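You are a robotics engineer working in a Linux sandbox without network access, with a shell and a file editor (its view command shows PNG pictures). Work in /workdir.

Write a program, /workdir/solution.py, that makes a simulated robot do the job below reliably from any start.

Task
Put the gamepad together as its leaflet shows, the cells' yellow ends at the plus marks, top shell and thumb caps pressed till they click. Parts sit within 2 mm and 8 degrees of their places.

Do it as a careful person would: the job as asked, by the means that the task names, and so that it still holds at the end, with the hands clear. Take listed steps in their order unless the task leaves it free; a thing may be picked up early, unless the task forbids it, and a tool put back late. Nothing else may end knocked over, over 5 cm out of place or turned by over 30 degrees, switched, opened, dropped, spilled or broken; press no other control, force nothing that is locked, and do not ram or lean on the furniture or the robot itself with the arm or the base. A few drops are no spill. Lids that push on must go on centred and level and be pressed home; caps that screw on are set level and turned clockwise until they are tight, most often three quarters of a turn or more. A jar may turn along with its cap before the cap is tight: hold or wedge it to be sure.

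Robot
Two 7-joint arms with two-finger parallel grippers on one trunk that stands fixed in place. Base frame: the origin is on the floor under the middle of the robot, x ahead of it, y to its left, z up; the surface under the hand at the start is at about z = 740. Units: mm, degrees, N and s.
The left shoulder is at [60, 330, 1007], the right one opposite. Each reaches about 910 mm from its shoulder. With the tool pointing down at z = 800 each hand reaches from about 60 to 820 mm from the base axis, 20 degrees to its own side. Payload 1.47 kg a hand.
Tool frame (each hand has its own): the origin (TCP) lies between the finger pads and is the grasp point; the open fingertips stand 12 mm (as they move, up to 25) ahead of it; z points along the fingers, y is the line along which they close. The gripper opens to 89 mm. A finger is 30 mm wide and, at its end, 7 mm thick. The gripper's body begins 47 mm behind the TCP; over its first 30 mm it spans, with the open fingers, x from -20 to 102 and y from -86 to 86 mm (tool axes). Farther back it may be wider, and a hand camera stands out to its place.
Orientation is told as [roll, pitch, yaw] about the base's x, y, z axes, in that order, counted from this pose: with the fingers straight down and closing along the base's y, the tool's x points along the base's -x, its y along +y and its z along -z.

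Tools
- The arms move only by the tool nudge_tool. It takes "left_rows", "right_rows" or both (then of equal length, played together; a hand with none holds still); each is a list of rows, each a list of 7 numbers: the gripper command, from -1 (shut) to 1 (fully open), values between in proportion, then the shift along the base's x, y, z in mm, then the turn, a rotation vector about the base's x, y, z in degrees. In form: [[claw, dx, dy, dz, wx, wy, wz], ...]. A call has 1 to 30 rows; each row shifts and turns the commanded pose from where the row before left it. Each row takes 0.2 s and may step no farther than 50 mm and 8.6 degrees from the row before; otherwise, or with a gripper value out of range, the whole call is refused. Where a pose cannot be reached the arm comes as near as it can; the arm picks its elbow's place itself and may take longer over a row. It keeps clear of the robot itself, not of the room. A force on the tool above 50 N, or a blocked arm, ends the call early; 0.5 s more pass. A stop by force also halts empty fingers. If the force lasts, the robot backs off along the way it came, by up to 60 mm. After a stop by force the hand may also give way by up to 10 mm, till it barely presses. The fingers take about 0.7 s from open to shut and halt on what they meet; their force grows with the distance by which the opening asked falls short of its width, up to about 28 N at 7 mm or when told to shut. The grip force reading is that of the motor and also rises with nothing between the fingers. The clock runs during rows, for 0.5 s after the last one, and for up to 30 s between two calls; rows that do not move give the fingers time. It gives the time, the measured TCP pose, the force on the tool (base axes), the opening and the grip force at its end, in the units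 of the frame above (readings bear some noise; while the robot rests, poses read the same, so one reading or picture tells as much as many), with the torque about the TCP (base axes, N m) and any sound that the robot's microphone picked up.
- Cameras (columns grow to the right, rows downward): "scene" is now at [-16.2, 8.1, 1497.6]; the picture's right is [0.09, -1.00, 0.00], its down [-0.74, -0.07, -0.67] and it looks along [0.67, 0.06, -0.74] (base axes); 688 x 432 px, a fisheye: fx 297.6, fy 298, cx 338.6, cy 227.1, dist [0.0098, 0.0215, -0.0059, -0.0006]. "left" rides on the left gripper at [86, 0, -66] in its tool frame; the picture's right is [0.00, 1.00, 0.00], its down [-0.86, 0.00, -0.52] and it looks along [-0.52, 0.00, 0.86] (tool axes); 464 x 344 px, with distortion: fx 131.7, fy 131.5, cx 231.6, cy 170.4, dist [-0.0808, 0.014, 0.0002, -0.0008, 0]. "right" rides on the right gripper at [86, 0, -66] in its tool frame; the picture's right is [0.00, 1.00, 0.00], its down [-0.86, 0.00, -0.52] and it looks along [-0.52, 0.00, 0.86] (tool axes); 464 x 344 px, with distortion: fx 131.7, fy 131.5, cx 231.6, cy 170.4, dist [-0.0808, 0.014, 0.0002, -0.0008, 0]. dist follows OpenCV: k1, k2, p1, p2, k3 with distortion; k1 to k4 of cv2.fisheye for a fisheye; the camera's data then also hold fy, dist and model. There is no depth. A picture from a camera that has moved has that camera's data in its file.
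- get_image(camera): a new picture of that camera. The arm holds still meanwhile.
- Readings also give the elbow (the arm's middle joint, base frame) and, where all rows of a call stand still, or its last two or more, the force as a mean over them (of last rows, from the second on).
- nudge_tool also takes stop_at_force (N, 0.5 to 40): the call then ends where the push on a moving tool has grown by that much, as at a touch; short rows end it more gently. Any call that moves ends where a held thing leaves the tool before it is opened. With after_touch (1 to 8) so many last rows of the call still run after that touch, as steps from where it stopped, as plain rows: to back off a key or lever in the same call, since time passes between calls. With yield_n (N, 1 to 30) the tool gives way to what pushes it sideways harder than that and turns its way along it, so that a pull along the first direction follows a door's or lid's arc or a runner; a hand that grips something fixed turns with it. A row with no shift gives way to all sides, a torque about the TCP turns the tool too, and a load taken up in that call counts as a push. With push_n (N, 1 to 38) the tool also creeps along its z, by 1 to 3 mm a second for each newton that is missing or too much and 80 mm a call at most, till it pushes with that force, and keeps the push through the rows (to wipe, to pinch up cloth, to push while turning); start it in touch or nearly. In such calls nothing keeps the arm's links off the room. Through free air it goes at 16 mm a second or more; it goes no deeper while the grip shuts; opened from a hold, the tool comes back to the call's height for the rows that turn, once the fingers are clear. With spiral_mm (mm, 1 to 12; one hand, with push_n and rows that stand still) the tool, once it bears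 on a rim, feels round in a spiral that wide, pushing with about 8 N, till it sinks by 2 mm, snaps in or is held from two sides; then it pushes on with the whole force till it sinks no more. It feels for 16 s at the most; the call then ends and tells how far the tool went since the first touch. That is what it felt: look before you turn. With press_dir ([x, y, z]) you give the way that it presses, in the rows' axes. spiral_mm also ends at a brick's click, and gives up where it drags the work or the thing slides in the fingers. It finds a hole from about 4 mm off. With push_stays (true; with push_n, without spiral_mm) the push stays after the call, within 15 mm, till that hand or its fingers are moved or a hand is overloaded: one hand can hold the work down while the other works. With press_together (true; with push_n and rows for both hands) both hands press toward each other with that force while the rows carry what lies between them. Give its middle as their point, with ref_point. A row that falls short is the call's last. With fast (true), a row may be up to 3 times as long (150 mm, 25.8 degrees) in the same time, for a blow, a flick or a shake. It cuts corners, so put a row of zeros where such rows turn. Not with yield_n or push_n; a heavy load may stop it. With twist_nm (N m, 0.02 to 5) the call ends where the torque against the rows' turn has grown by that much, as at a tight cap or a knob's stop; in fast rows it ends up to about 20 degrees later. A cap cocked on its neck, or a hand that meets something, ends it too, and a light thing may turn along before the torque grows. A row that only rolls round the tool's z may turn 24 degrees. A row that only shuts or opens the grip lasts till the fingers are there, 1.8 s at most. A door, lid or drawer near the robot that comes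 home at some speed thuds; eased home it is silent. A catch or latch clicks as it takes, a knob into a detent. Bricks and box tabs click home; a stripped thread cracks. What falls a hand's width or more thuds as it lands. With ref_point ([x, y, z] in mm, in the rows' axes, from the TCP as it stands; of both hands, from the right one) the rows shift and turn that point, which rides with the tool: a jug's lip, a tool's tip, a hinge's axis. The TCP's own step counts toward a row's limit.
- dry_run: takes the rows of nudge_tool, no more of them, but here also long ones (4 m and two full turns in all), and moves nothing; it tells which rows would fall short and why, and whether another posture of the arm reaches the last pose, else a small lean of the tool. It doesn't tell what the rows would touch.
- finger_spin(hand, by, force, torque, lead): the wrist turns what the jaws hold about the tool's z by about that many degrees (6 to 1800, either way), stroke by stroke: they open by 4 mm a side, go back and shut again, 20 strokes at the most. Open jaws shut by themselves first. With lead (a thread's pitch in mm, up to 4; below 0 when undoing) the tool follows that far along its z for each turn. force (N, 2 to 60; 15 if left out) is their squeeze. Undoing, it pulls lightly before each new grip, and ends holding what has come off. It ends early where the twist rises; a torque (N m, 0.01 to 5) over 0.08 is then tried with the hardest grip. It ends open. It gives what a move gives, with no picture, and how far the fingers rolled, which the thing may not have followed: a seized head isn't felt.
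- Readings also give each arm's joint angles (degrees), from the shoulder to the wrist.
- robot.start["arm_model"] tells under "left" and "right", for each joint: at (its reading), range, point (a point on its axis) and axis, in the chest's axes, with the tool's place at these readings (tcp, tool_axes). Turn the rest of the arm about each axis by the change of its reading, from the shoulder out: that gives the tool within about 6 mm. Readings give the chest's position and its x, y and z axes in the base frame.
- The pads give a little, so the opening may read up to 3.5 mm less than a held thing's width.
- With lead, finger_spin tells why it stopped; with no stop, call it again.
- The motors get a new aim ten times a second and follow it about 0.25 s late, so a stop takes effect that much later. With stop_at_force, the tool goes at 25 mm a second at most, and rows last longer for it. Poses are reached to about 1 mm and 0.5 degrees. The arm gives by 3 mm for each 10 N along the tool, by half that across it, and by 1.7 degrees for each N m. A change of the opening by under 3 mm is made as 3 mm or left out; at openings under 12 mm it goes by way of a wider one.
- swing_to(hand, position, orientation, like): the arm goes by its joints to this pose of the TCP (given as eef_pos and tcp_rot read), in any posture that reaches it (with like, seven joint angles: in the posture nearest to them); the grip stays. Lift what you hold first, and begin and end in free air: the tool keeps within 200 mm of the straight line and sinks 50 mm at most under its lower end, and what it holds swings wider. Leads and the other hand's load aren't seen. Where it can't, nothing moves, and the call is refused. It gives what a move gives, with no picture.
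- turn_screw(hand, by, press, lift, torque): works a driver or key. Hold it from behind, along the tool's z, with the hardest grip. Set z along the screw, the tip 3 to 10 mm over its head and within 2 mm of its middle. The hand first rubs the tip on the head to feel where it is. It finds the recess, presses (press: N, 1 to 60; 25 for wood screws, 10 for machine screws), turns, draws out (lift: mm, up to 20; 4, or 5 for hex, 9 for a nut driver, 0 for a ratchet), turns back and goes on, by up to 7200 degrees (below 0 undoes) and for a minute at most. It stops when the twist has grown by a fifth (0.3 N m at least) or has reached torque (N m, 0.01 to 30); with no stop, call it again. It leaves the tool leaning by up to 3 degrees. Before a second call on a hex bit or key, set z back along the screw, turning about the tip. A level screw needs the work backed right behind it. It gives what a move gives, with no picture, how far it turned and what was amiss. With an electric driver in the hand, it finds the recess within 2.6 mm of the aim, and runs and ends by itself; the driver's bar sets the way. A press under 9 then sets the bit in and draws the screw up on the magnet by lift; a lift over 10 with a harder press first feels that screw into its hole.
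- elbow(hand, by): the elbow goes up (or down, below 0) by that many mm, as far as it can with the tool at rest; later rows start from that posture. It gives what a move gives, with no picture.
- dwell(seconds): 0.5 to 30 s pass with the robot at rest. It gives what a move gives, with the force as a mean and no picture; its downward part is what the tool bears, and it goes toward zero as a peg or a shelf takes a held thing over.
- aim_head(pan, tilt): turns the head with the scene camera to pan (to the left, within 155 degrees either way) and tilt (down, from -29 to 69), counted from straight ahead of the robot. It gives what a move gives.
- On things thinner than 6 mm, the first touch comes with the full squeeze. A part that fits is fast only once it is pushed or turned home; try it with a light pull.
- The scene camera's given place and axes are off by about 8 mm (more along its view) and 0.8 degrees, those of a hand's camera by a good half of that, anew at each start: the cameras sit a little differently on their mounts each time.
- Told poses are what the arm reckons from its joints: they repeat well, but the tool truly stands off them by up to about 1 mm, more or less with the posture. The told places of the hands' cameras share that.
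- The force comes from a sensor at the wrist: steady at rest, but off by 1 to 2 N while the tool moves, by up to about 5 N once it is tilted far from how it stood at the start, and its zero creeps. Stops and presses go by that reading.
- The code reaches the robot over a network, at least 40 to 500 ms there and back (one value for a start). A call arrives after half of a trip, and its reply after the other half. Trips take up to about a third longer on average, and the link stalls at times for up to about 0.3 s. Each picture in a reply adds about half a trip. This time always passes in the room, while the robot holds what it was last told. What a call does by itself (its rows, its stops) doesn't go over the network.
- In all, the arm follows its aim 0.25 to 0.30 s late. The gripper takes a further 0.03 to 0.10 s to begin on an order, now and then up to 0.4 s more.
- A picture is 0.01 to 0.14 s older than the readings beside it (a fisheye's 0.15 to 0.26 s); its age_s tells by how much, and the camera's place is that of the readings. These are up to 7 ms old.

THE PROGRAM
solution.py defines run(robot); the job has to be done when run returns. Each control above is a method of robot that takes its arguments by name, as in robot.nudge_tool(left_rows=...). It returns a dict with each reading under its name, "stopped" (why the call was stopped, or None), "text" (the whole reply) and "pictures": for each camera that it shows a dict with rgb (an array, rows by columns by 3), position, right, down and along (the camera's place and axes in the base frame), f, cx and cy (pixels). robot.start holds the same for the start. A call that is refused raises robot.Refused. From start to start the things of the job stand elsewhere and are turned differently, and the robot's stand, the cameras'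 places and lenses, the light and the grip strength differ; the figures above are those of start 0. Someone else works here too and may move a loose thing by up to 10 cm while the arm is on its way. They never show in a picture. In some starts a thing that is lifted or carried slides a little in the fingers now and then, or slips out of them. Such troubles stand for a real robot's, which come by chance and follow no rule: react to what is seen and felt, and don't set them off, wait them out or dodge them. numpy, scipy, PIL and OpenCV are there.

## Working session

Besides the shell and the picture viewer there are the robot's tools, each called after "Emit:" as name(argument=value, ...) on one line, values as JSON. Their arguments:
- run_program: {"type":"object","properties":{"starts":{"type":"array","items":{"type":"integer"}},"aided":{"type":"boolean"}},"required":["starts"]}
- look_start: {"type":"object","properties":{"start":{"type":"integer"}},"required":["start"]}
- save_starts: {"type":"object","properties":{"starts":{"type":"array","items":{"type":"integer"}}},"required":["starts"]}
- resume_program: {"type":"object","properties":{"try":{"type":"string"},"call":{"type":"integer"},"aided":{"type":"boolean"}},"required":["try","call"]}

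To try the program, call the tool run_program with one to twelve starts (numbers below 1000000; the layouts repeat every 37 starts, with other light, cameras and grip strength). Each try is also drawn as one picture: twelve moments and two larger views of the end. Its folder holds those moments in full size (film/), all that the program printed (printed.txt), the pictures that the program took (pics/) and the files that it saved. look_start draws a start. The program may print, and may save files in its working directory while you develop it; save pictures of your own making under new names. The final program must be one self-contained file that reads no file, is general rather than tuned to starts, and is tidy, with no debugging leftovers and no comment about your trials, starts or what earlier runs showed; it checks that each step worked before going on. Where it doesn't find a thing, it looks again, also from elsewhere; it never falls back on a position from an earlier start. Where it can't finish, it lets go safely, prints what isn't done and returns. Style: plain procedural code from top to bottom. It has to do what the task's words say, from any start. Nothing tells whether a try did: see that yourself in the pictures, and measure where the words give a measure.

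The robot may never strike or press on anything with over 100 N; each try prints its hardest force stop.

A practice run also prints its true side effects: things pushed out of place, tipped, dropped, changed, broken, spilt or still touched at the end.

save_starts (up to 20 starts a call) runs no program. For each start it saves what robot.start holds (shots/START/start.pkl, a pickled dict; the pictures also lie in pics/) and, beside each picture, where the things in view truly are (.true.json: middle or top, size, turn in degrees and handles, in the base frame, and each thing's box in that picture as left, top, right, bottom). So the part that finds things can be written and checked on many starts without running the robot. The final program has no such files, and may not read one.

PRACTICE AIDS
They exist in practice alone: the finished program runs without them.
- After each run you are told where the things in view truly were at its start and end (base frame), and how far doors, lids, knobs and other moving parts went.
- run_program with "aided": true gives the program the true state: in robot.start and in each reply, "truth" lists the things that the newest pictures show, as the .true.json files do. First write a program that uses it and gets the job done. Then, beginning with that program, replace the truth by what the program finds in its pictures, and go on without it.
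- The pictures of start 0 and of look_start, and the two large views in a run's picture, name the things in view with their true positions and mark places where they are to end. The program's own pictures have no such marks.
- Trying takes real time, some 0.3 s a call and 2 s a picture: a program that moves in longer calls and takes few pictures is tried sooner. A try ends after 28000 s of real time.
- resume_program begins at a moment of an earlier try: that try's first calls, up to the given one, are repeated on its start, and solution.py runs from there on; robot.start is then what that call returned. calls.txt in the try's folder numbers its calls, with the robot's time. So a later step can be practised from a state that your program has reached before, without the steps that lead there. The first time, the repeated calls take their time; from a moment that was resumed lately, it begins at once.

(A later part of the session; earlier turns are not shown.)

View /workdir/dev/a.png

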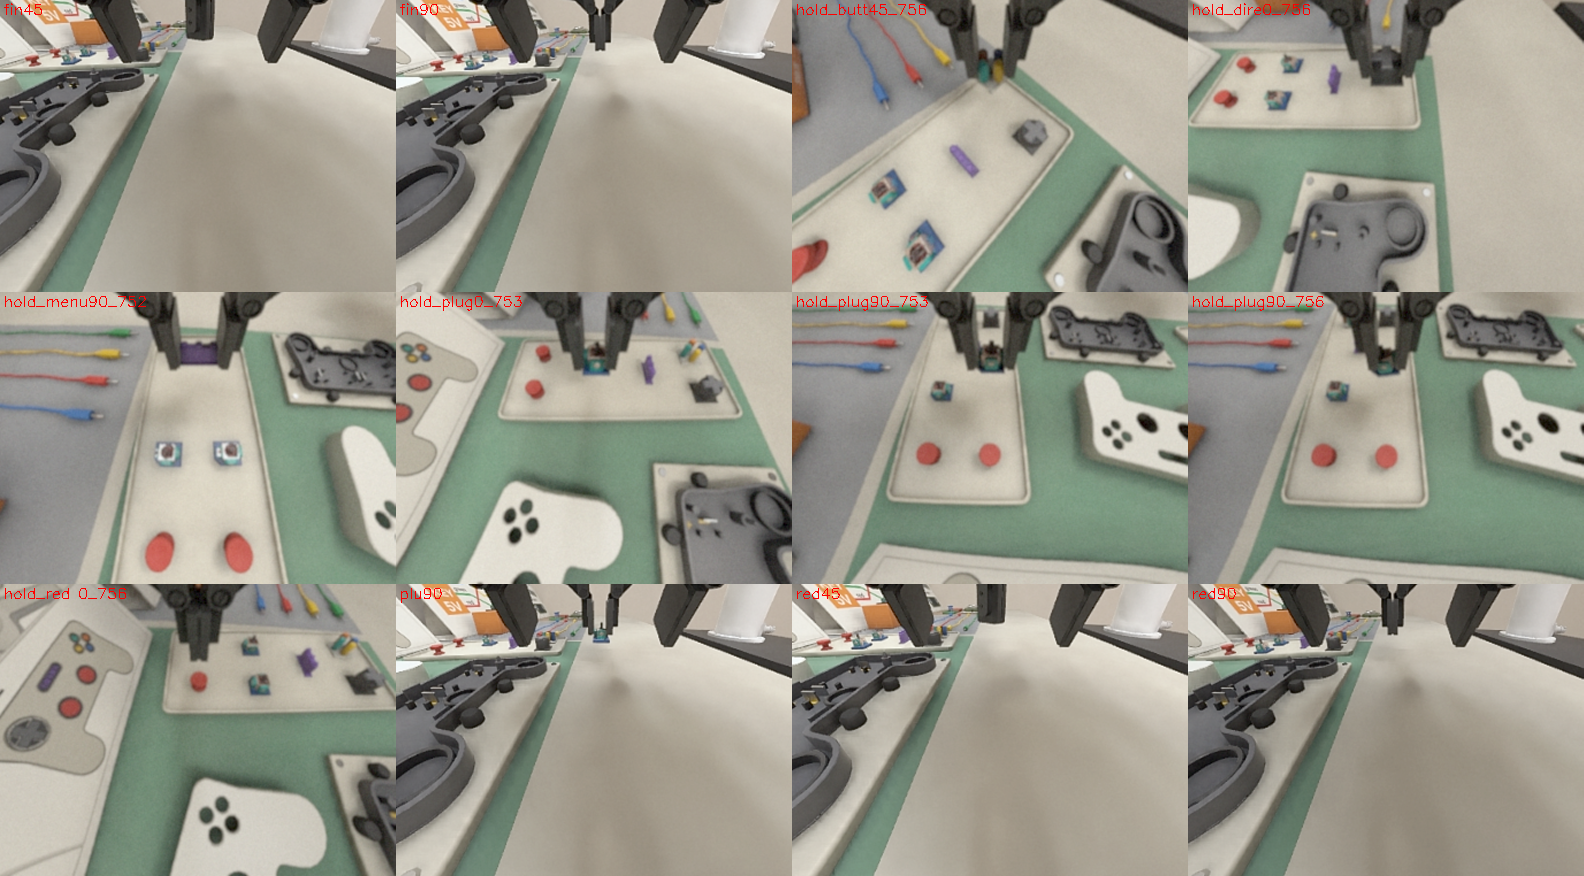

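```bash
cd /workdir && cat src/10_geom.py && cat src/30_vision.py
```

```text
import cv2
import numpy as np
from scipy.spatial.transform import Rotation


# ---------------------------------------------------------------- poses

def frame(at=(0, 0, 0), yaw=0.0, turn=(0, 0, 0)):
    """A 4 x 4 pose: turned by yaw about z, then by a rotation vector, then shifted."""
    pose = np.eye(4)
    pose[:3, :3] = (Rotation.from_rotvec(turn, degrees=True)
                    * Rotation.from_euler("z", yaw, degrees=True)).as_matrix()
    pose[:3, 3] = at
    return pose


def carry(pose, points):
    return np.asarray(points, float) @ pose[:3, :3].T + pose[:3, 3]


def inv(pose):
    return np.linalg.inv(pose)


def turn_of(pose):
    return Rotation.from_matrix(pose[:3, :3]).as_rotvec(degrees=True)


def yaw_of(pose):
    return np.degrees(np.arctan2(pose[1, 0], pose[0, 0]))


def tilt_of(pose):
    return np.degrees(np.arccos(np.clip(pose[2, 2], -1, 1)))


def wrap(angle, period=360.0):
    return (angle + period / 2) % period - period / 2


def norm(vector):
    return float(np.linalg.norm(vector))


# ---------------------------------------------------------------- shapes
# A face is (loops, colour); its first loop runs anticlockwise seen from outside.

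def circle(x, y, radius, start=0.0, end=360.0):
    steps = max(3, round(abs(end - start) / 360 * np.clip(2.2 * radius + 6, 10, 32)))
    angles = np.radians(np.linspace(start, end, steps + 1))[:-1 if end - start == 360 else None]
    return np.c_[x + radius * np.cos(angles), y + radius * np.sin(angles)]


def oblong(x, y, half_x, half_y, cut=0.0):
    """A rectangle, with its far right corner cut off if asked."""
    corner = [(half_x, half_y - cut), (half_x - cut, half_y)] if cut else [(half_x, half_y)]
    return np.array([(-half_x, -half_y), (half_x, -half_y), *corner, (-half_x, half_y)]) + (x, y)


def grown(outline, by):
    edges = np.roll(outline, -1, 0) - outline
    after = edges[:, ::-1] * (1, -1) / np.linalg.norm(edges, axis=1, keepdims=True)
    before = np.roll(after, 1, 0)
    return outline + by * (before + after) / (1 + (before * after).sum(1, keepdims=True))


def raised(outline, z):
    return np.c_[outline, np.full(len(outline), z)]


def flat(outline, z, colour, holes=()):
    return [([raised(loop, z) for loop in (outline, *holes)], colour)]


def swept(outline, profile, colour):
    """Walls that follow an outline; the profile lists (growth, z), up the outside first."""
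    faces = []
    for (grow0, z0), (grow1, z1) in zip(profile, profile[1:]):
        low, high = grown(outline, grow0), grown(outline, grow1)
        if z0 == z1:
            faces += flat(low, z0, colour, [high])
            continue
        low, high = raised(low, z0), raised(high, z1)
        faces += [([np.array([low[i - 1], low[i], high[i], high[i - 1]])], colour)
                  for i in range(len(low))]
    return faces


def solid(outline, profile, colour, top=None):
    under = [([raised(grown(outline, profile[0][0]), profile[0][1])[::-1]], colour)]
    lid = flat(grown(outline, profile[-1][0]), profile[-1][1], top or colour)
    return under + swept(outline, profile, colour) + lid


def block(outline, z0, z1, colour, top=None):
    return solid(outline, [(0, z0), (0, z1)], colour, top)


def moved(faces, pose):
    return [([carry(pose, loop) for loop in loops], colour) for loops, colour in faces]


def mesh(faces):
    """Pack faces for drawing. Long edges are split, as the lens bends them."""
    points, spans, normals, count = [], [], [], 0
    for loops, _ in faces:
        normal = np.cross(loops[0], np.roll(loops[0], -1, 0)).sum(0)
        normals.append(normal / norm(normal))
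        spans.append([])
        for loop in loops:
            for a, b in zip(loop, np.roll(loop, -1, 0)):
                pieces = int(norm(b - a) // 9) + 1
                points += [a + (b - a) * i / pieces for i in range(pieces)]
            spans[-1].append((count, len(points)))
            count = len(points)
    return dict(points=np.array(points), spans=spans, normals=np.array(normals),
                first=np.array([span[0][0] for span in spans]),
                colours=np.array([colour for _, colour in faces], np.float32))


# ---------------------------------------------------------------- drawing and fitting
# A body is a dict: mesh, pose, and hand (None, or the hand in whose tool frame the pose is).
# A view is a dict: hand, image, tool (pose), camera (lens, mount and blur, shared by views).

FINE = 3            # drawn points per pixel, each way
CLEAR_ROWS = 228    # rows below this one show the gripper's links and body
PATCH = 8


def new_camera(picture, mount):
    lens = np.array([[picture["f"], 0, picture["cx"]], [0, picture["fy"], picture["cy"]], [0, 0, 1]])
    dist = np.array(picture["dist"], float)
    height, width = picture["rgb"].shape[:2]
    grid = np.dstack(np.meshgrid(np.arange(width), np.arange(height))).astype(np.float32)
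    rays = cv2.undistortPointsIter(grid.reshape(-1, 1, 2), lens, dist, None, None, (1, 30, 0))
    rays = cv2.resize(rays.reshape(height, width, 2), None, fx=FINE, fy=FINE)
    return dict(lens=lens, dist=dist, mount=mount, blur=0.8, width=width,
                ray_x=rays[..., 0].copy(), ray_y=rays[..., 1].copy())


def project(camera, points):
    """Pixels of points given in the camera's frame."""
    k1, k2, p1, p2, k3 = camera["dist"]
    depth = np.maximum(points[..., 2], 1.0)
    x, y = points[..., 0] / depth, points[..., 1] / depth
    r2 = np.minimum(x * x + y * y, 9.0)
    scale = 1 + r2 * (k1 + r2 * (k2 + r2 * k3))
    bent = np.stack([x * scale + 2 * p1 * x * y + p2 * (r2 + 2 * x * x),
                     y * scale + 2 * p2 * x * y + p1 * (r2 + 2 * y * y)], -1)
    return bent * np.diag(camera["lens"])[:2] + camera["lens"][:2, 2]


def balanced(rgb):
    """Scale the colours so that the bench's pale surfaces read about 1."""
    pixels = rgb[:CLEAR_ROWS:3, ::3].reshape(-1, 3).astype(np.float32)
    level = pixels.min(1)
    pale = pixels[(level >= np.percentile(level, 80)) & (level <= np.percentile(level, 95))]
    return rgb.astype(np.float32) / np.maximum(np.median(pale, 0), 1)


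def seen_pose(view, body):
    """The body's pose in the camera's frame."""
    in_tool = body["pose"] if body["hand"] else inv(view["tool"]) @ body["pose"]
    return inv(view["camera"]["mount"]) @ in_tool


def window(view, bodies, scale):
    """The part of the picture that holds these bodies, as left, top, right, bottom."""
    points = np.vstack([carry(seen_pose(view, body), body["mesh"]["points"]) for body in bodies])
    pixels = project(view["camera"], points[points[:, 2] > 10])
    if not len(pixels):
        return None
    low = np.maximum(pixels.min(0) - 8 * scale, 0) // scale * scale
    high = np.minimum(pixels.max(0) + 8 * scale, (view["camera"]["width"], CLEAR_ROWS)) // scale * scale
    return (*low.astype(int), *high.astype(int)) if (high - low).min() >= PATCH * scale else None


def draw(view, bodies, box):
    """Colour, nearness (1 / depth) and body number of every drawn point in the box."""
    left, top, right, bottom = (FINE * edge for edge in box)
    camera = view["camera"]
    ray_x, ray_y = camera["ray_x"][top:bottom, left:right], camera["ray_y"][top:bottom, left:right]
    near = np.zeros(ray_x.shape, np.float32)
    face_at = np.zeros(ray_x.shape, np.int32)
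    colours, owners = [np.zeros((1, 3), np.float32)], [[-1]]
    for number, body in enumerate(bodies):
        shape, pose = body["mesh"], seen_pose(view, body)
        points, normals = carry(pose, shape["points"]), shape["normals"] @ pose[:3, :3].T
        offsets = (normals * points[shape["first"]]).sum(1)
        pixels = np.clip((project(camera, points) + 0.5) * FINE - 0.5 - (left, top), -9999, 9999)
        low = np.maximum(np.minimum.reduceat(pixels, shape["first"]), 0).astype(int)
        high = np.minimum(np.maximum.reduceat(pixels, shape["first"]) + 2, near.shape[::-1]).astype(int)
        ahead = np.maximum.reduceat(points[:, 2], shape["first"]) > 15
        shown = (offsets < -0.5) & (high > low).all(1) & ahead
        pixels, base = np.round(pixels * 16).astype(np.int32), sum(map(len, colours))
        for face in np.flatnonzero(shown):
            (x0, y0), (x1, y1) = low[face], high[face]
            mask = np.zeros((y1 - y0, x1 - x0), np.uint8)
            corner = np.int32((16 * x0, 16 * y0))
            cv2.fillPoly(mask, [pixels[a:b] - corner for a, b in shape["spans"][face]], 1, shift=4)
            a, b, c = (normals[face] / offsets[face]).tolist()
            here = a * ray_x[y0:y1, x0:x1] + b * ray_y[y0:y1, x0:x1] + c
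            mask = (here > near[y0:y1, x0:x1]) & mask.view(bool)
            np.copyto(near[y0:y1, x0:x1], here, where=mask)
            np.copyto(face_at[y0:y1, x0:x1], base + face, where=mask)
        up = normals @ (view["tool"] @ camera["mount"])[2, :3]
        colours.append(shape["colours"] * np.float32(0.6 + 0.4 * up[:, None]))
        owners.append([number] * len(up))
    colours = np.vstack(colours)
    bare = view["image"][box[1]:box[3], box[0]:box[2]][face_at[1::FINE, 1::FINE] == 0]
    colours[0] = np.median(bare, 0) if len(bare) else 1
    return colours[face_at], near, np.concatenate(owners)[face_at]


def softened(image, view, scale):
    sigma = view["camera"]["blur"] if scale == 1 else 0.8
    return cv2.GaussianBlur(image, (0, 0), sigma).reshape(*image.shape[:2], -1)


def shrunk(image, by):
    return cv2.resize(image, (image.shape[1] // by, image.shape[0] // by), interpolation=cv2.INTER_AREA)


def slopes(view, bodies, box, scale, drawing, motions):
    """How the drawn picture changes with each motion: (body number or None for the camera, axis)."""
    colour, near, owner = drawing
    camera, step = view["camera"], FINE * scale
    result = np.zeros((near.shape[0] // step, near.shape[1] // step, 3, len(motions)), np.float32)
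    for across, (down, right) in enumerate(((0, 1), (1, 0))):
        jump = colour[down:, right:] - colour[:len(near) - down, :near.shape[1] - right]
        rows, cols = np.nonzero(jump[..., 1])
        jump = jump[rows, cols]
        later = near[rows + down, cols + right] > near[rows, cols]
        rows, cols = rows + down * later, cols + right * later
        at = (rows + FINE * box[1], cols + FINE * box[0])
        points = np.c_[camera["ray_x"][at], camera["ray_y"][at], np.ones(len(rows))] / near[rows, cols, None]
        start, flow = project(camera, points)[:, across], np.zeros((len(rows), len(motions)), np.float32)
        pull = np.stack([project(camera, points + 0.1 * axis)[:, across] - start for axis in np.eye(3)], 1) / 0.1
        for column, (number, axis) in enumerate(motions):
            pose = np.eye(4) if number is None else seen_pose(view, bodies[number])
            along = pose[:3, axis % 3]
            shift = along if axis < 3 else np.radians(np.cross(along, points - pose[:3, 3]))
            flow[:, column] = (pull * shift).sum(1) * (-1 if number is None else owner[rows, cols] == number)
        change = jump[:, :, None] * flow[:, None, :] * (-1 / (step * scale))
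        np.add.at(result, (rows // step, cols // step), change)
    return softened(result.reshape(*result.shape[:2], -1), view, scale).reshape(result.shape)


def patches(image, keep=None):
    cut = np.lib.stride_tricks.sliding_window_view(image, (PATCH, PATCH), (0, 1))[::PATCH // 2, ::PATCH // 2]
    return cut if keep is None else cut[keep].reshape(-1, *cut.shape[2:-2], PATCH * PATCH)


def compare(view, bodies, subjects, motions, scale):
    """Set the drawing against the picture, patch by patch, each with a gain and offset of its own.

    Gives the normal equations for the motions, and how well the subjects' edges agree (0 to 1).
    """
    box = window(view, bodies[:subjects], scale)
    nothing = np.zeros((len(motions),) * 2), np.zeros(len(motions)), 0.0
    if box is None:
        return nothing
    drawing = draw(view, bodies, box)
    model = softened(shrunk(drawing[0], FINE * scale), view, scale)
    image = view["image"][box[1]:box[3], box[0]:box[2]]
    if scale > 1:
        image = softened(shrunk(image, scale), view, scale)
    slope = slopes(view, bodies, box, scale, drawing, motions)
    cover = shrunk(np.float32((drawing[2] >= 0) & (drawing[2] < subjects)), FINE * scale)
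    keep = ((patches(np.abs(slope).max((2, 3)))[..., 2:-2, 2:-2].max((2, 3)) > 0.004 / scale)
            & (patches(cover).mean((2, 3)) > 0.1))
    if keep.sum() < 3:
        return nothing
    model, image, slope = patches(model, keep), patches(image, keep), patches(slope, keep)
    expected = np.clip(image.mean((1, 2)) / model.mean((1, 2)), 0.4, 1.5)[:, None, None]
    model, image, slope = (part - part.mean(-1, keepdims=True) for part in (model, image, slope))
    stiffness = 0.05
    power = (model * model).sum(-1, keepdims=True) + stiffness
    gain = ((model * image).sum(-1, keepdims=True) + stiffness * expected) / power
    gain = np.maximum(gain, 0.15)
    miss = image - gain * model
    slope = gain[..., None] * (slope - model[:, :, None] * ((slope @ model[..., None]) / power[..., None]))
    weight = 1 / (0.02 ** 2 + (miss * miss).mean((1, 2))) / 60
    slope = np.moveaxis(slope, 2, 1).reshape(len(weight), len(motions), -1)
    normal = np.tensordot(weight, slope @ slope.transpose(0, 2, 1), 1)
    force = weight @ (slope @ miss.reshape(len(weight), -1, 1))[..., 0]
    strength = (model * model).sum((1, 2))
    match = (model * image).sum((1, 2)) / np.sqrt(strength * ((image * image).sum((1, 2)) + 0.1 * strength + 1e-6))
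    return normal, force, float(np.average(match, weights=np.sqrt(strength) + 1e-6))


def fit(views, loose, scenery=(), scales=(2, 1), mount=None):
    """Move the loose bodies, given as (body, six spreads in mm and degrees), onto the pictures.

    With mount (six spreads), the camera's place on the hand is fitted too.
    Gives the agreement, from 0 to 1.
    """
    bodies = [body for body, _ in loose] + list(scenery)
    spreads = [(number, spread) for number, (_, spread) in enumerate(loose)] + [(None, mount or ())]
    motions = [(number, axis) for number, spread in spreads for axis in np.flatnonzero(spread)]
    prior = np.diag([1 / value ** 2 for _, spread in spreads for value in spread if value])
    travelled, agreement = np.zeros(len(motions)), 0.0
    for scale in scales:
        for _ in range(8):
            parts = [compare(view, bodies + view["fingers"], len(loose), motions, scale) for view in views]
            normal, force, agreement = (sum(values) for values in zip(*parts))
            step = np.linalg.solve(normal + prior, force - prior @ travelled)
            travelled += step
            for number, _ in spreads:
                twist = np.zeros(6)
                for value, (owner, axis) in zip(step, motions):
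                    twist[axis] += value * (owner == number)
                holder, key = (views[0]["camera"], "mount") if number is None else (bodies[number], "pose")
                holder[key] = holder[key] @ frame(twist[:3], turn=twist[3:])
            if np.abs(step).max() < 0.06 * scale ** 2:
                break
    return agreement / len(views)
```

```bash
cd /workdir && cat dev/models_v.py && cat dev/dv.py && cat dev/base.py && cat solution.py
```

```text
PALE, WHITE, STEEL, GOLD = (.98,.97,.94), (1.1,1.1,1.1), (1.,1.,1.), (.85,.62,.2)
SLATE, COAL = (.42,.44,.5), (.22,.22,.24)
def outline():
    half=np.vstack([circle(v(32.57),v(-20.00),v(5.63),90,v(17.34)),
        circle(v(58.07),v(-26.34),v(18.42),v(191.44),v(365.70)),
        [(v(70.32),v(12.29))],circle(v(61.07),v(35.88),v(8.55),0,90)])
    return np.vstack([half,half[::-1]*(-1,1)])
def fixture():
    f=block(oblong(0,v(1.02),v(87.25),v(56.58)),v(-8.00),v(0.33),PALE)
    a=[(v(76.40),v(22.40)),(v(39.88),v(50.74)),(v(20.05),v(-20.85))];r=v(5.80);z=v(8.19);c=v(-0.77);sx,sy,sr=v(82.00),v(50.00),v(3.00)
    for s in(-1,1):
        for x,y in a: f+=solid(circle(s*x,y,r),[(0,0),(0,z-1),(c,z)],COAL)
    return f
def lower():
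    o=outline();fl=v(3.01);rim=v(11.76);t=v(-2.32)
    f=swept(o,[(0,0),(0,rim),(t,rim)],SLATE)+swept(o,[(t,rim),(t,fl)],COAL)+flat(grown(o,t),fl,SLATE)
    def ring(x,y,r,z,w,c):
        o=circle(x,y,r)
        return swept(o,[(w,fl),(w,z),(c,z),(0,z-1),(0,fl)],SLATE)
    f+=ring(0,v(1.68),v(9.72),v(7.14),v(1.86),v(0.42))
    m=(v(57.51),v(-26.45),v(10.64),v(8.89),v(1.91),v(-0.05))
    px,py,pr,pz,qr,qz,tr,tz=v(51.93),v(0.62),v(3.96),v(14.62),v(1.63),v(17.79),v(-0.80),v(20.29)
    bx,by,br=v(56.91),v(35.58),v(2.55)
    cx,cy,cd,ch,ct,cz=v(27.00),v(24.61),v(23.51),v(4.89),v(0.66),v(10.71)
    kx,ky,kw,kh,kz=v(15.03),v(6.89),v(1.78),v(0.97),v(8.65)
    ux,uy,ul=v(18.90),v(36.98),v(2.19)
    gx,gw=v(21.71),v(1.24)
    for s in(-1,1):
        f+=ring(s*m[0],*m[1:])
        f+=block(circle(s*px,py,pr),fl,pz,SLATE)+solid(circle(s*px,py,qr),[(0,pz),(0,qz),(tr,tz)],SLATE)
        f+=block(circle(s*bx,by,br),fl,pz,SLATE)
        x=s*cx
        for e in(-1,1):
            f+=block(oblong(x+e*cd,cy,ct,ch),fl,cz,SLATE,STEEL)
            for g in(-1,1): f+=block(oblong(x+e*kx,cy+g*ky,kw,kh),fl,kz,COAL,SLATE)
        f+=flat(oblong(x+ux,uy,ul,.4),fl+.2,GOLD)+flat(oblong(x+ux,uy,.4,ul),fl+.2,GOLD)+flat(oblong(x+gx,cy,gw,4.5),fl+.2,GOLD)
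    return f
def board():
    G=(.2,.48,.28);t=v(2.51)
    f=block(oblong(0,0,v(64.61),v(24.98)),0,t,G)
    z=v(6.06);w=v(1.56);c=v(0.40);zc=v(5.96)
    def fr(o): return swept(o,[(w,t),(w,z),(c,z),(0,zc),(0,t)],WHITE)
    kx,ky=v(49.00),v(7.96);sx,sy=v(18.97),v(-11.33);my=v(15.88)
    hd,hb=v(13.53),v(14.02)
    f+=fr(oblong(-kx,ky,hd,hd))+fr(oblong(kx,ky,hb,hb,v(4.82)))+fr(oblong(0,my,v(16.46),v(5.05)))
    so=(v(12.62),v(11.25),v(6.41));pr=v(3.04);pd=v(8.03)
    c1=(v(25.96),v(13.84));c2=(v(41.04),v(-17.01));ch=v(3.45);cz=v(3.49);hx,hy,hr=v(52.10),v(-15.00),v(2.16);gy=v(-11.13);gx=v(19.86)
    for s in(-1,1):
        f+=fr(oblong(s*sx,sy,*so))
        for a,b in((1,0),(-1,0),(0,1),(0,-1)): f+=flat(circle(s*kx+a*pd,ky+b*pd,pr),t+.2,GOLD)
        for i in range(-2,3): f+=flat(oblong(s*gx+2.5*i,gy,.7,6),t+.2,GOLD)
        for x,y in(c1,c2): f+=block(oblong(s*x,y,ch,ch),t,cz,COAL)
        f+=flat(circle(s*hx,hy,hr),t+.2,(.1,.15,.1))
    for i in(-1,0,1): f+=flat(circle(10*i,my,pr),t+.2,GOLD)
    return f
def speaker():
    z=v(9.34)
    return solid(circle(0,0,v(8.94)),[(0,0),(0,z-.7),(-.7,z)],(.85,.42,.2))+flat(circle(0,0,v(6.62)),z+.1,(.26,.26,.28))
def motor():
    z=v(12.87);a=v(12.75)
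    return block(circle(0,0,v(10.25)),0,z,(1.2,1.2,1.15),(.8,.8,.8))+block(circle(0,0,v(8.25),a*-1,180+a),v(14.65),v(19.58),(.8,.58,.13))
def cell():
    r=v(5.14);a,b,c=v(-21.52),v(9.20),v(21.22)
    f=block(circle(0,0,r),a,b,(.25,.42,.68))+block(circle(0,0,r),b,c,(1.,.8,.22))+block(circle(0,0,1.8),c,22.2,STEEL)
    return moved(f,frame((0,0,r),turn=(0,90,0)))
def stick():
    T=(.2,.62,.56);z=v(2.82)
    f=block(oblong(0,0,v(11.88),v(10.39),v(6.01)),0,z,(.17,.26,.5))
    x,y,h,zt=v(-1.18),v(-0.09),v(6.51),v(14.55)
    f+=block(oblong(x,y,h,h),z,zt,(1.1,.95,.85),(.85,.72,.65))+flat(circle(x,y,v(5.52)),zt+.1,(.3,.2,.2))
    w,d,zz=v(4.43),v(1.44),v(13.76)
    f+=block(oblong(x-h-d,y,d,w),z,zz,T)+block(oblong(x,y+h+d,w,d),z,zz,T)
    f+=block(oblong(x+h+2,y,v(2.20),v(4.07)),z,v(7.58),(.25,.35,.45))
    f+=block(oblong(x,y,v(1.14),v(1.31)),zt,v(22.62),(.36,.32,.32))
    return f
def dpad():
    z=v(1.79);zt=v(17.38);a,b,z2=v(10.85),v(3.52),v(20.14);h=v(12.86)
    return (block(oblong(0,0,h,h),0,z,(.27,.27,.28))+block(circle(0,0,v(11.21)),z,zt,(.3,.3,.31))
        +block(oblong(0,0,a,b),zt,z2,(.42,.43,.47))+block(oblong(0,0,b,a),zt,z2,(.42,.43,.47)))
def buttons():
    z=v(2.05);h=v(13.46);d,r,z1,c,z2=v(8.45),v(4.05),v(18.56),v(-0.78),v(20.46)
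    f=block(oblong(0,0,h,h,v(3.90)),0,z,(.8,.8,.8),(.88,.88,.9))
    for (a,b),col in zip(((1,0),(0,1),(-1,0),(0,-1)),((1.,.5,.2),(.2,.62,.55),(1.,.78,.2),(.3,.48,.8))):
        f+=solid(circle(a*d,b*d,r),[(0,z),(0,z1),(c,z2)],col)
    return f
def menu():
    C=(.5,.33,.7);z=v(1.69);z1=v(16.23)
    f=block(oblong(0,0,v(15.85),v(4.35)),0,z,C)+block(oblong(0,0,v(12.51),v(2.99)),z,z1,C)
    d,r,z2=v(10.03),v(2.72),v(18.59)
    for i in(-1,0,1): f+=block(circle(i*d,0,r),z1,z2,C)
    return f
def cap():
    R=(.85,.27,.23);z=v(14.50);n=v(-1.41)
    return solid(circle(0,0,v(8.93)),[(v(-0.47),0),(v(0.07),v(-0.47)),(n,v(3.74)),(n-.01,v(10.03)),(-.01,v(9.77)),(0,z-1),(v(-1.01),z)],R)
def top():
    o=outline();z=v(21.87);c=v(-0.24);t=v(1.97)
    kx,ky=v(48.93),v(23.44);sx,sy,sr=v(19.02),v(4.49),v(9.63);pd,pr=v(8.56),v(4.89);my,mx,mr=v(31.42),v(11.19),v(3.88)
    holes=[circle(-kx,ky,v(12.66)),np.vstack([circle(mx,my,mr,-90,90),circle(-mx,my,mr,90,270)]),circle(-sx,sy,sr),circle(sx,sy,sr)]
    holes+=[circle(kx+a*pd,ky+b*pd,pr) for a,b in((1,0),(-1,0),(0,1),(0,-1))]
    g=v(0.14)
    f=swept(o,[(g,0),(g,z-1),(c,z)],WHITE)+flat(grown(o,c),z,WHITE,holes)
    for h in holes: f+=swept(h,[(0,z),(0,z-t)],(.9,.9,.9))+flat(h,z-t,(.15,.2,.15))
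    return f
def finger():
    C=(.2,.2,.2);t=v(7);t2=v(10);l=v(-17)
    return block(oblong(0,t/2+v(0),v(15),t/2),l,v(0),C)+block(oblong(0,t2/2,v(15),t2/2),-42,l,C)
import sys,pickle,glob,re,time,os
D=os.path.dirname(os.path.abspath(__file__))
exec(open(D+'/../src/10_geom.py').read());exec(open(D+'/../src/30_vision.py').read())
np.set_printoptions(precision=2,suppress=True,linewidth=200)
def load(f): return pickle.load(open(f,'rb'))
SRC=open(D+'/models_v.py').read()
PAT=re.compile(r'\bv\((-?[\d.]+)\)')
VAL=[float(x) for x in PAT.findall(SRC)]
OWN=[re.findall(r'def (\w+)\(\):',SRC[:m.start()])[-1] for m in PAT.finditer(SRC)]
_c=iter(range(9999))
exec(PAT.sub(lambda m:f'VAL[{next(_c)}]',SRC))
def save_models():
    src=open(D+'/models_v.py').read();it=iter(VAL)
    open(D+'/models_v.py','w').write(PAT.sub(lambda m:'v(%.2f)'%next(it),src))
def body(m,pose,hand=None): return dict(mesh=mesh(globals()[m]()) if isinstance(m,str) else m,pose=pose,hand=hand,name=m)
s_=.5175;c_=np.sqrt(1-s_**2)
MOUNT=np.eye(4);MOUNT[:3,:3]=np.array([[0,1,0],[-c_,0,-s_],[-s_,0,c_]]).T;MOUNT[:3,3]=[86.4,0,-66]
CAMS={}
def tip(w): return np.interp(w,[0,10,18,24,35,55,70,88.5],[24.4,25.1,25.3,25,24.5,22.1,18.7,12.4])
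def fingers(w,h):
    return [body('finger',frame(yaw=a)@frame((0,w/2,tip(w))),h) for a in(0,180)]
def mkview(f):
    d=load(f);p=d['pic'];h=d['hand'];key=(os.path.dirname(f),h)
    if key not in CAMS: CAMS[key]=new_camera(p,MOUNT.copy())
    T=np.eye(4);u,_,vt=np.linalg.svd(np.stack([p['right'],p['down'],p['along']],1));T[:3,:3]=u@vt;T[:3,3]=p['position']
    return dict(hand=h,image=balanced(p['rgb']),tool=T@inv(MOUNT),camera=CAMS[key],fingers=fingers(d['w'],h),name=f,w=d['w'])
def overlay(view,bodies,n=1,sz=None):
    box=window(view,bodies[:n],1)
    col,near,own=draw(view,bodies+view['fingers'],box)
    im=cv2.resize(view['image'][box[1]:box[3],box[0]:box[2]],None,fx=3,fy=3,interpolation=cv2.INTER_CUBIC)
    g=lambda x:(255*np.clip(x/1.25,0,1)**.65).astype('u1')[...,::-1].copy()
    e=np.zeros(own.shape,bool);e[:,1:]|=col[:,1:,1]!=col[:,:-1,1];e[1:]|=col[1:,:,1]!=col[:-1,:,1]
    a=g(im);b=a.copy();b[e]=(b[e]*.4+np.array([255,0,255])*.6)
    return [x[::-1,::-1] for x in (a,b,g(col))]
def tile(ims,nc,w,h):
    T=[]
    for im in ims:
        s=min(w/im.shape[1],h/im.shape[0]);im=cv2.resize(im,None,fx=s,fy=s,interpolation=cv2.INTER_AREA if s<1 else cv2.INTER_CUBIC)
        t=np.zeros((h,w,3),'u1');t[:im.shape[0],:im.shape[1]]=im[:h,:w];T.append(t)
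    while len(T)%nc:T.append(T[0]*0)
    return np.vstack([np.hstack(T[i:i+nc]) for i in range(0,len(T),nc)])
import numpy as np, cv2, pickle, os, time
from scipy.spatial.transform import Rotation as Rot
R0=np.diag([-1.,1,-1])
S={}
SIDE={'left':1,'right':-1}
def rpy(r): return Rot.from_euler('xyz',r,degrees=True)
def pose(h):
    r=S['last']; return np.array(r[h+'_eef_pos'],float), rpy(r[h+'_tcp_rot'])
def call(name,**k):
    r=getattr(S['robot'],name)(**k)
    if 'left_eef_pos' in r: S['last']=r
    if r.get('truth'): S['truth']=r['truth']
    return r
def wrap(a): return (a+180)%360-180
def stretch(h,p,rot):
    z=rpy(rot).as_matrix()@R0[:,2]
    v=np.array(p)-246.7*z-[60,330*SIDE[h],1007];a=v@z
    return np.hypot(a,np.linalg.norm(v-a*z)-76)
def bearing(h,p): return np.degrees(np.arctan2(p[1]-330*SIDE[h],p[0]-60))
def move(h,p,rot=None,g=None,step=40,astep=8,**k):
    if g is not None: S[h]=g
    p0,r0=pose(h)
    e0=np.array(S['last'][h+'_tcp_rot'],float)
    e1=e0.copy() if rot is None else np.array(rot,float)
    dy=wrap(e1[2]-e0[2])
    j7=S['last'][h+'_joint angles'][6]+SIDE[h]*(dy-(bearing(h,p)-bearing(h,p0)))
    if abs(j7)>180: dy-=360*np.sign(j7)*SIDE[h]
    e1[2]=e0[2]+dy
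    d=np.array(p,float)-p0
    n=int(max(1,np.ceil(np.linalg.norm(d)/step),np.ceil(np.linalg.norm(e1-e0)/astep)))
    Rs=[rpy(e0+(e1-e0)*i/n) for i in range(n+1)]
    rows=[[S[h],*(d/n),*(Rs[i+1]*Rs[i].inv()).as_rotvec(degrees=True)] for i in range(n)]
    for i in range(0,n,30):
        r=call('nudge_tool',**{h+'_rows':[list(map(float,x)) for x in rows[i:i+30]]},**k)
        if r['stopped']: print('stopped',r['stopped']); break
    return r
def init(robot):
    S['robot']=robot;S['last']=robot.start;S['left']=S['right']=1.;S['truth']=robot.start.get('truth')
def T(name,i=0):
    return [t for t in S['truth'] if t['name']==name][i]
def shot(h,tag):
    r=call('get_image',camera=h)
    p=r['pictures'][h]
    pickle.dump(dict(pic=p,hand=h,pos=S['last'].get(h+'_eef_pos'),rot=S['last'].get(h+'_tcp_rot'),truth=r.get('truth'),w=S['last'].get(h+'_grip_width')),open(f'x_{tag}.pkl','wb'))
    return p
def camat(h,c,rot):
    R=rpy(rot).as_matrix()@R0
    return move(h,np.array(c)-R@np.array([86,0,-66.]),rot)
import numpy as np, cv2, pickle, os, time
from scipy.spatial.transform import Rotation as Rot
R0=np.diag([-1.,1,-1])
S={}
SIDE={'left':1,'right':-1}
def rpy(r): return Rot.from_euler('xyz',r,degrees=True)
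def pose(h):
    r=S['last']; return np.array(r[h+'_eef_pos'],float), rpy(r[h+'_tcp_rot'])
def call(name,**k):
    r=getattr(S['robot'],name)(**k)
    if 'left_eef_pos' in r: S['last']=r
    if r.get('truth'): S['truth']=r['truth']
    return r
def wrap(a): return (a+180)%360-180
def stretch(h,p,rot):
    z=rpy(rot).as_matrix()@R0[:,2]
    v=np.array(p)-246.7*z-[60,330*SIDE[h],1007];a=v@z
    return np.hypot(a,np.linalg.norm(v-a*z)-76)
def bearing(h,p): return np.degrees(np.arctan2(p[1]-330*SIDE[h],p[0]-60))
def move(h,p,rot=None,g=None,step=40,astep=8,**k):
    if g is not None: S[h]=g
    p0,r0=pose(h)
    e0=np.array(S['last'][h+'_tcp_rot'],float)
    e1=e0.copy() if rot is None else np.array(rot,float)
    dy=wrap(e1[2]-e0[2])
    j7=S['last'][h+'_joint angles'][6]+SIDE[h]*(dy-(bearing(h,p)-bearing(h,p0)))
    if abs(j7)>180: dy-=360*np.sign(j7)*SIDE[h]
    e1[2]=e0[2]+dy
    d=np.array(p,float)-p0
    n=int(max(1,np.ceil(np.linalg.norm(d)/step),np.ceil(np.linalg.norm(e1-e0)/astep)))
    Rs=[rpy(e0+(e1-e0)*i/n) for i in range(n+1)]
    rows=[[S[h],*(d/n),*(Rs[i+1]*Rs[i].inv()).as_rotvec(degrees=True)] for i in range(n)]
    for i in range(0,n,30):
        r=call('nudge_tool',**{h+'_rows':[list(map(float,x)) for x in rows[i:i+30]]},**k)
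        if r['stopped']: print('stopped',r['stopped']); break
    return r
def init(robot):
    S['robot']=robot;S['last']=robot.start;S['left']=S['right']=1.;S['truth']=robot.start.get('truth')
def T(name,i=0):
    return [t for t in S['truth'] if t['name']==name][i]
def shot(h,tag):
    r=call('get_image',camera=h)
    p=r['pictures'][h]
    pickle.dump(dict(pic=p,hand=h,pos=S['last'].get(h+'_eef_pos'),rot=S['last'].get(h+'_tcp_rot'),truth=r.get('truth'),w=S['last'].get(h+'_grip_width')),open(f'x_{tag}.pkl','wb'))
    return p
def camat(h,c,rot):
    R=rpy(rot).as_matrix()@R0
    return move(h,np.array(c)-R@np.array([86,0,-66.]),rot)
def run(robot):
    init(robot)
    tr=list(S['truth'])
    def P(n,i=0): return np.array([t for t in tr if t['name']==n][i]['centre'])
    def tip(w): return np.interp(w,[0,10,18,24,35,55,70,88.5],[24.4,25.1,25.3,25,24.5,22.1,18.7,12.4])
    def other(tag):
        call('dwell',seconds=.5)
        shot('left',tag);d=pickle.load(open(f'x_{tag}.pkl','rb'));r=S['last']
        d['other']=(r['right_eef_pos'],r['right_tcp_rot'],r['right_grip_width']);pickle.dump(d,open(f'x_{tag}.pkl','wb'))
    call('swing_to',hand='left',position=[450,150,870],orientation=[0,0,270],like=[25,10,0,110,0,60,115])
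    call('swing_to',hand='right',position=[450,-200,870],orientation=[0,0,-90],like=[20,10,0,110,0,60,-70])
    def show(tag,yaws):
        move('right',[430,-170,860])
        move('right',[430,-120,810])
        for y in yaws:
            move('right',[430,-120,810],[0,0,y])
            r=move('left',[430,-45,800],[0,-30,270]);print(tag,r['left_eef_pos'],r['left_tcp_rot'])
            other(f'{tag}{-y}')
            move('left',[430,40,820])
        move('right',[430,-170,860])
    for n,w,z,a in(('red thumb cap',18,756,0),('plug-in stick module',17,753,0),('plug-in stick module',17,753,-90),('plug-in stick module',17,756,-90),('direction pad',23,756,0),('button pad',20,756,-45),('menu key strip',25,752,-90)):
        p=P(n);rot=[0,0,-85+a]
        move('right',[p[0],p[1],830],rot,g=(w+12)/44.5-1)
        move('right',[p[0],p[1],z+tip(w)],step=10)
        call('nudge_tool',right_rows=[[-1,0,0,0,0,0,0]]);S['right']=-1
        r=move('right',[p[0],p[1],830]);print(n,a,z,r['right_grip_width'],r['right_grasp_force'],r['right_wrist_force'],T(n))
        shot('right',f'hold_{n[:4]}{-a}_{z}')
        if n[0] in 'rp' and z+a in(756,753):
            show(n[:3],(-90,-45) if n[0]=='r' else (-90,))
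            move('right',[p[0],p[1],830],rot)
        r=move('right',[p[0],p[1],z+tip(w)-.5],step=10,stop_at_force=3)
        move('right',pose('right')[0],g=(w+12)/44.5-1)
        move('right',[p[0],p[1],830])
    move('right',[430,-170,860],g=-1)
    show('fin',(-90,-45))
```

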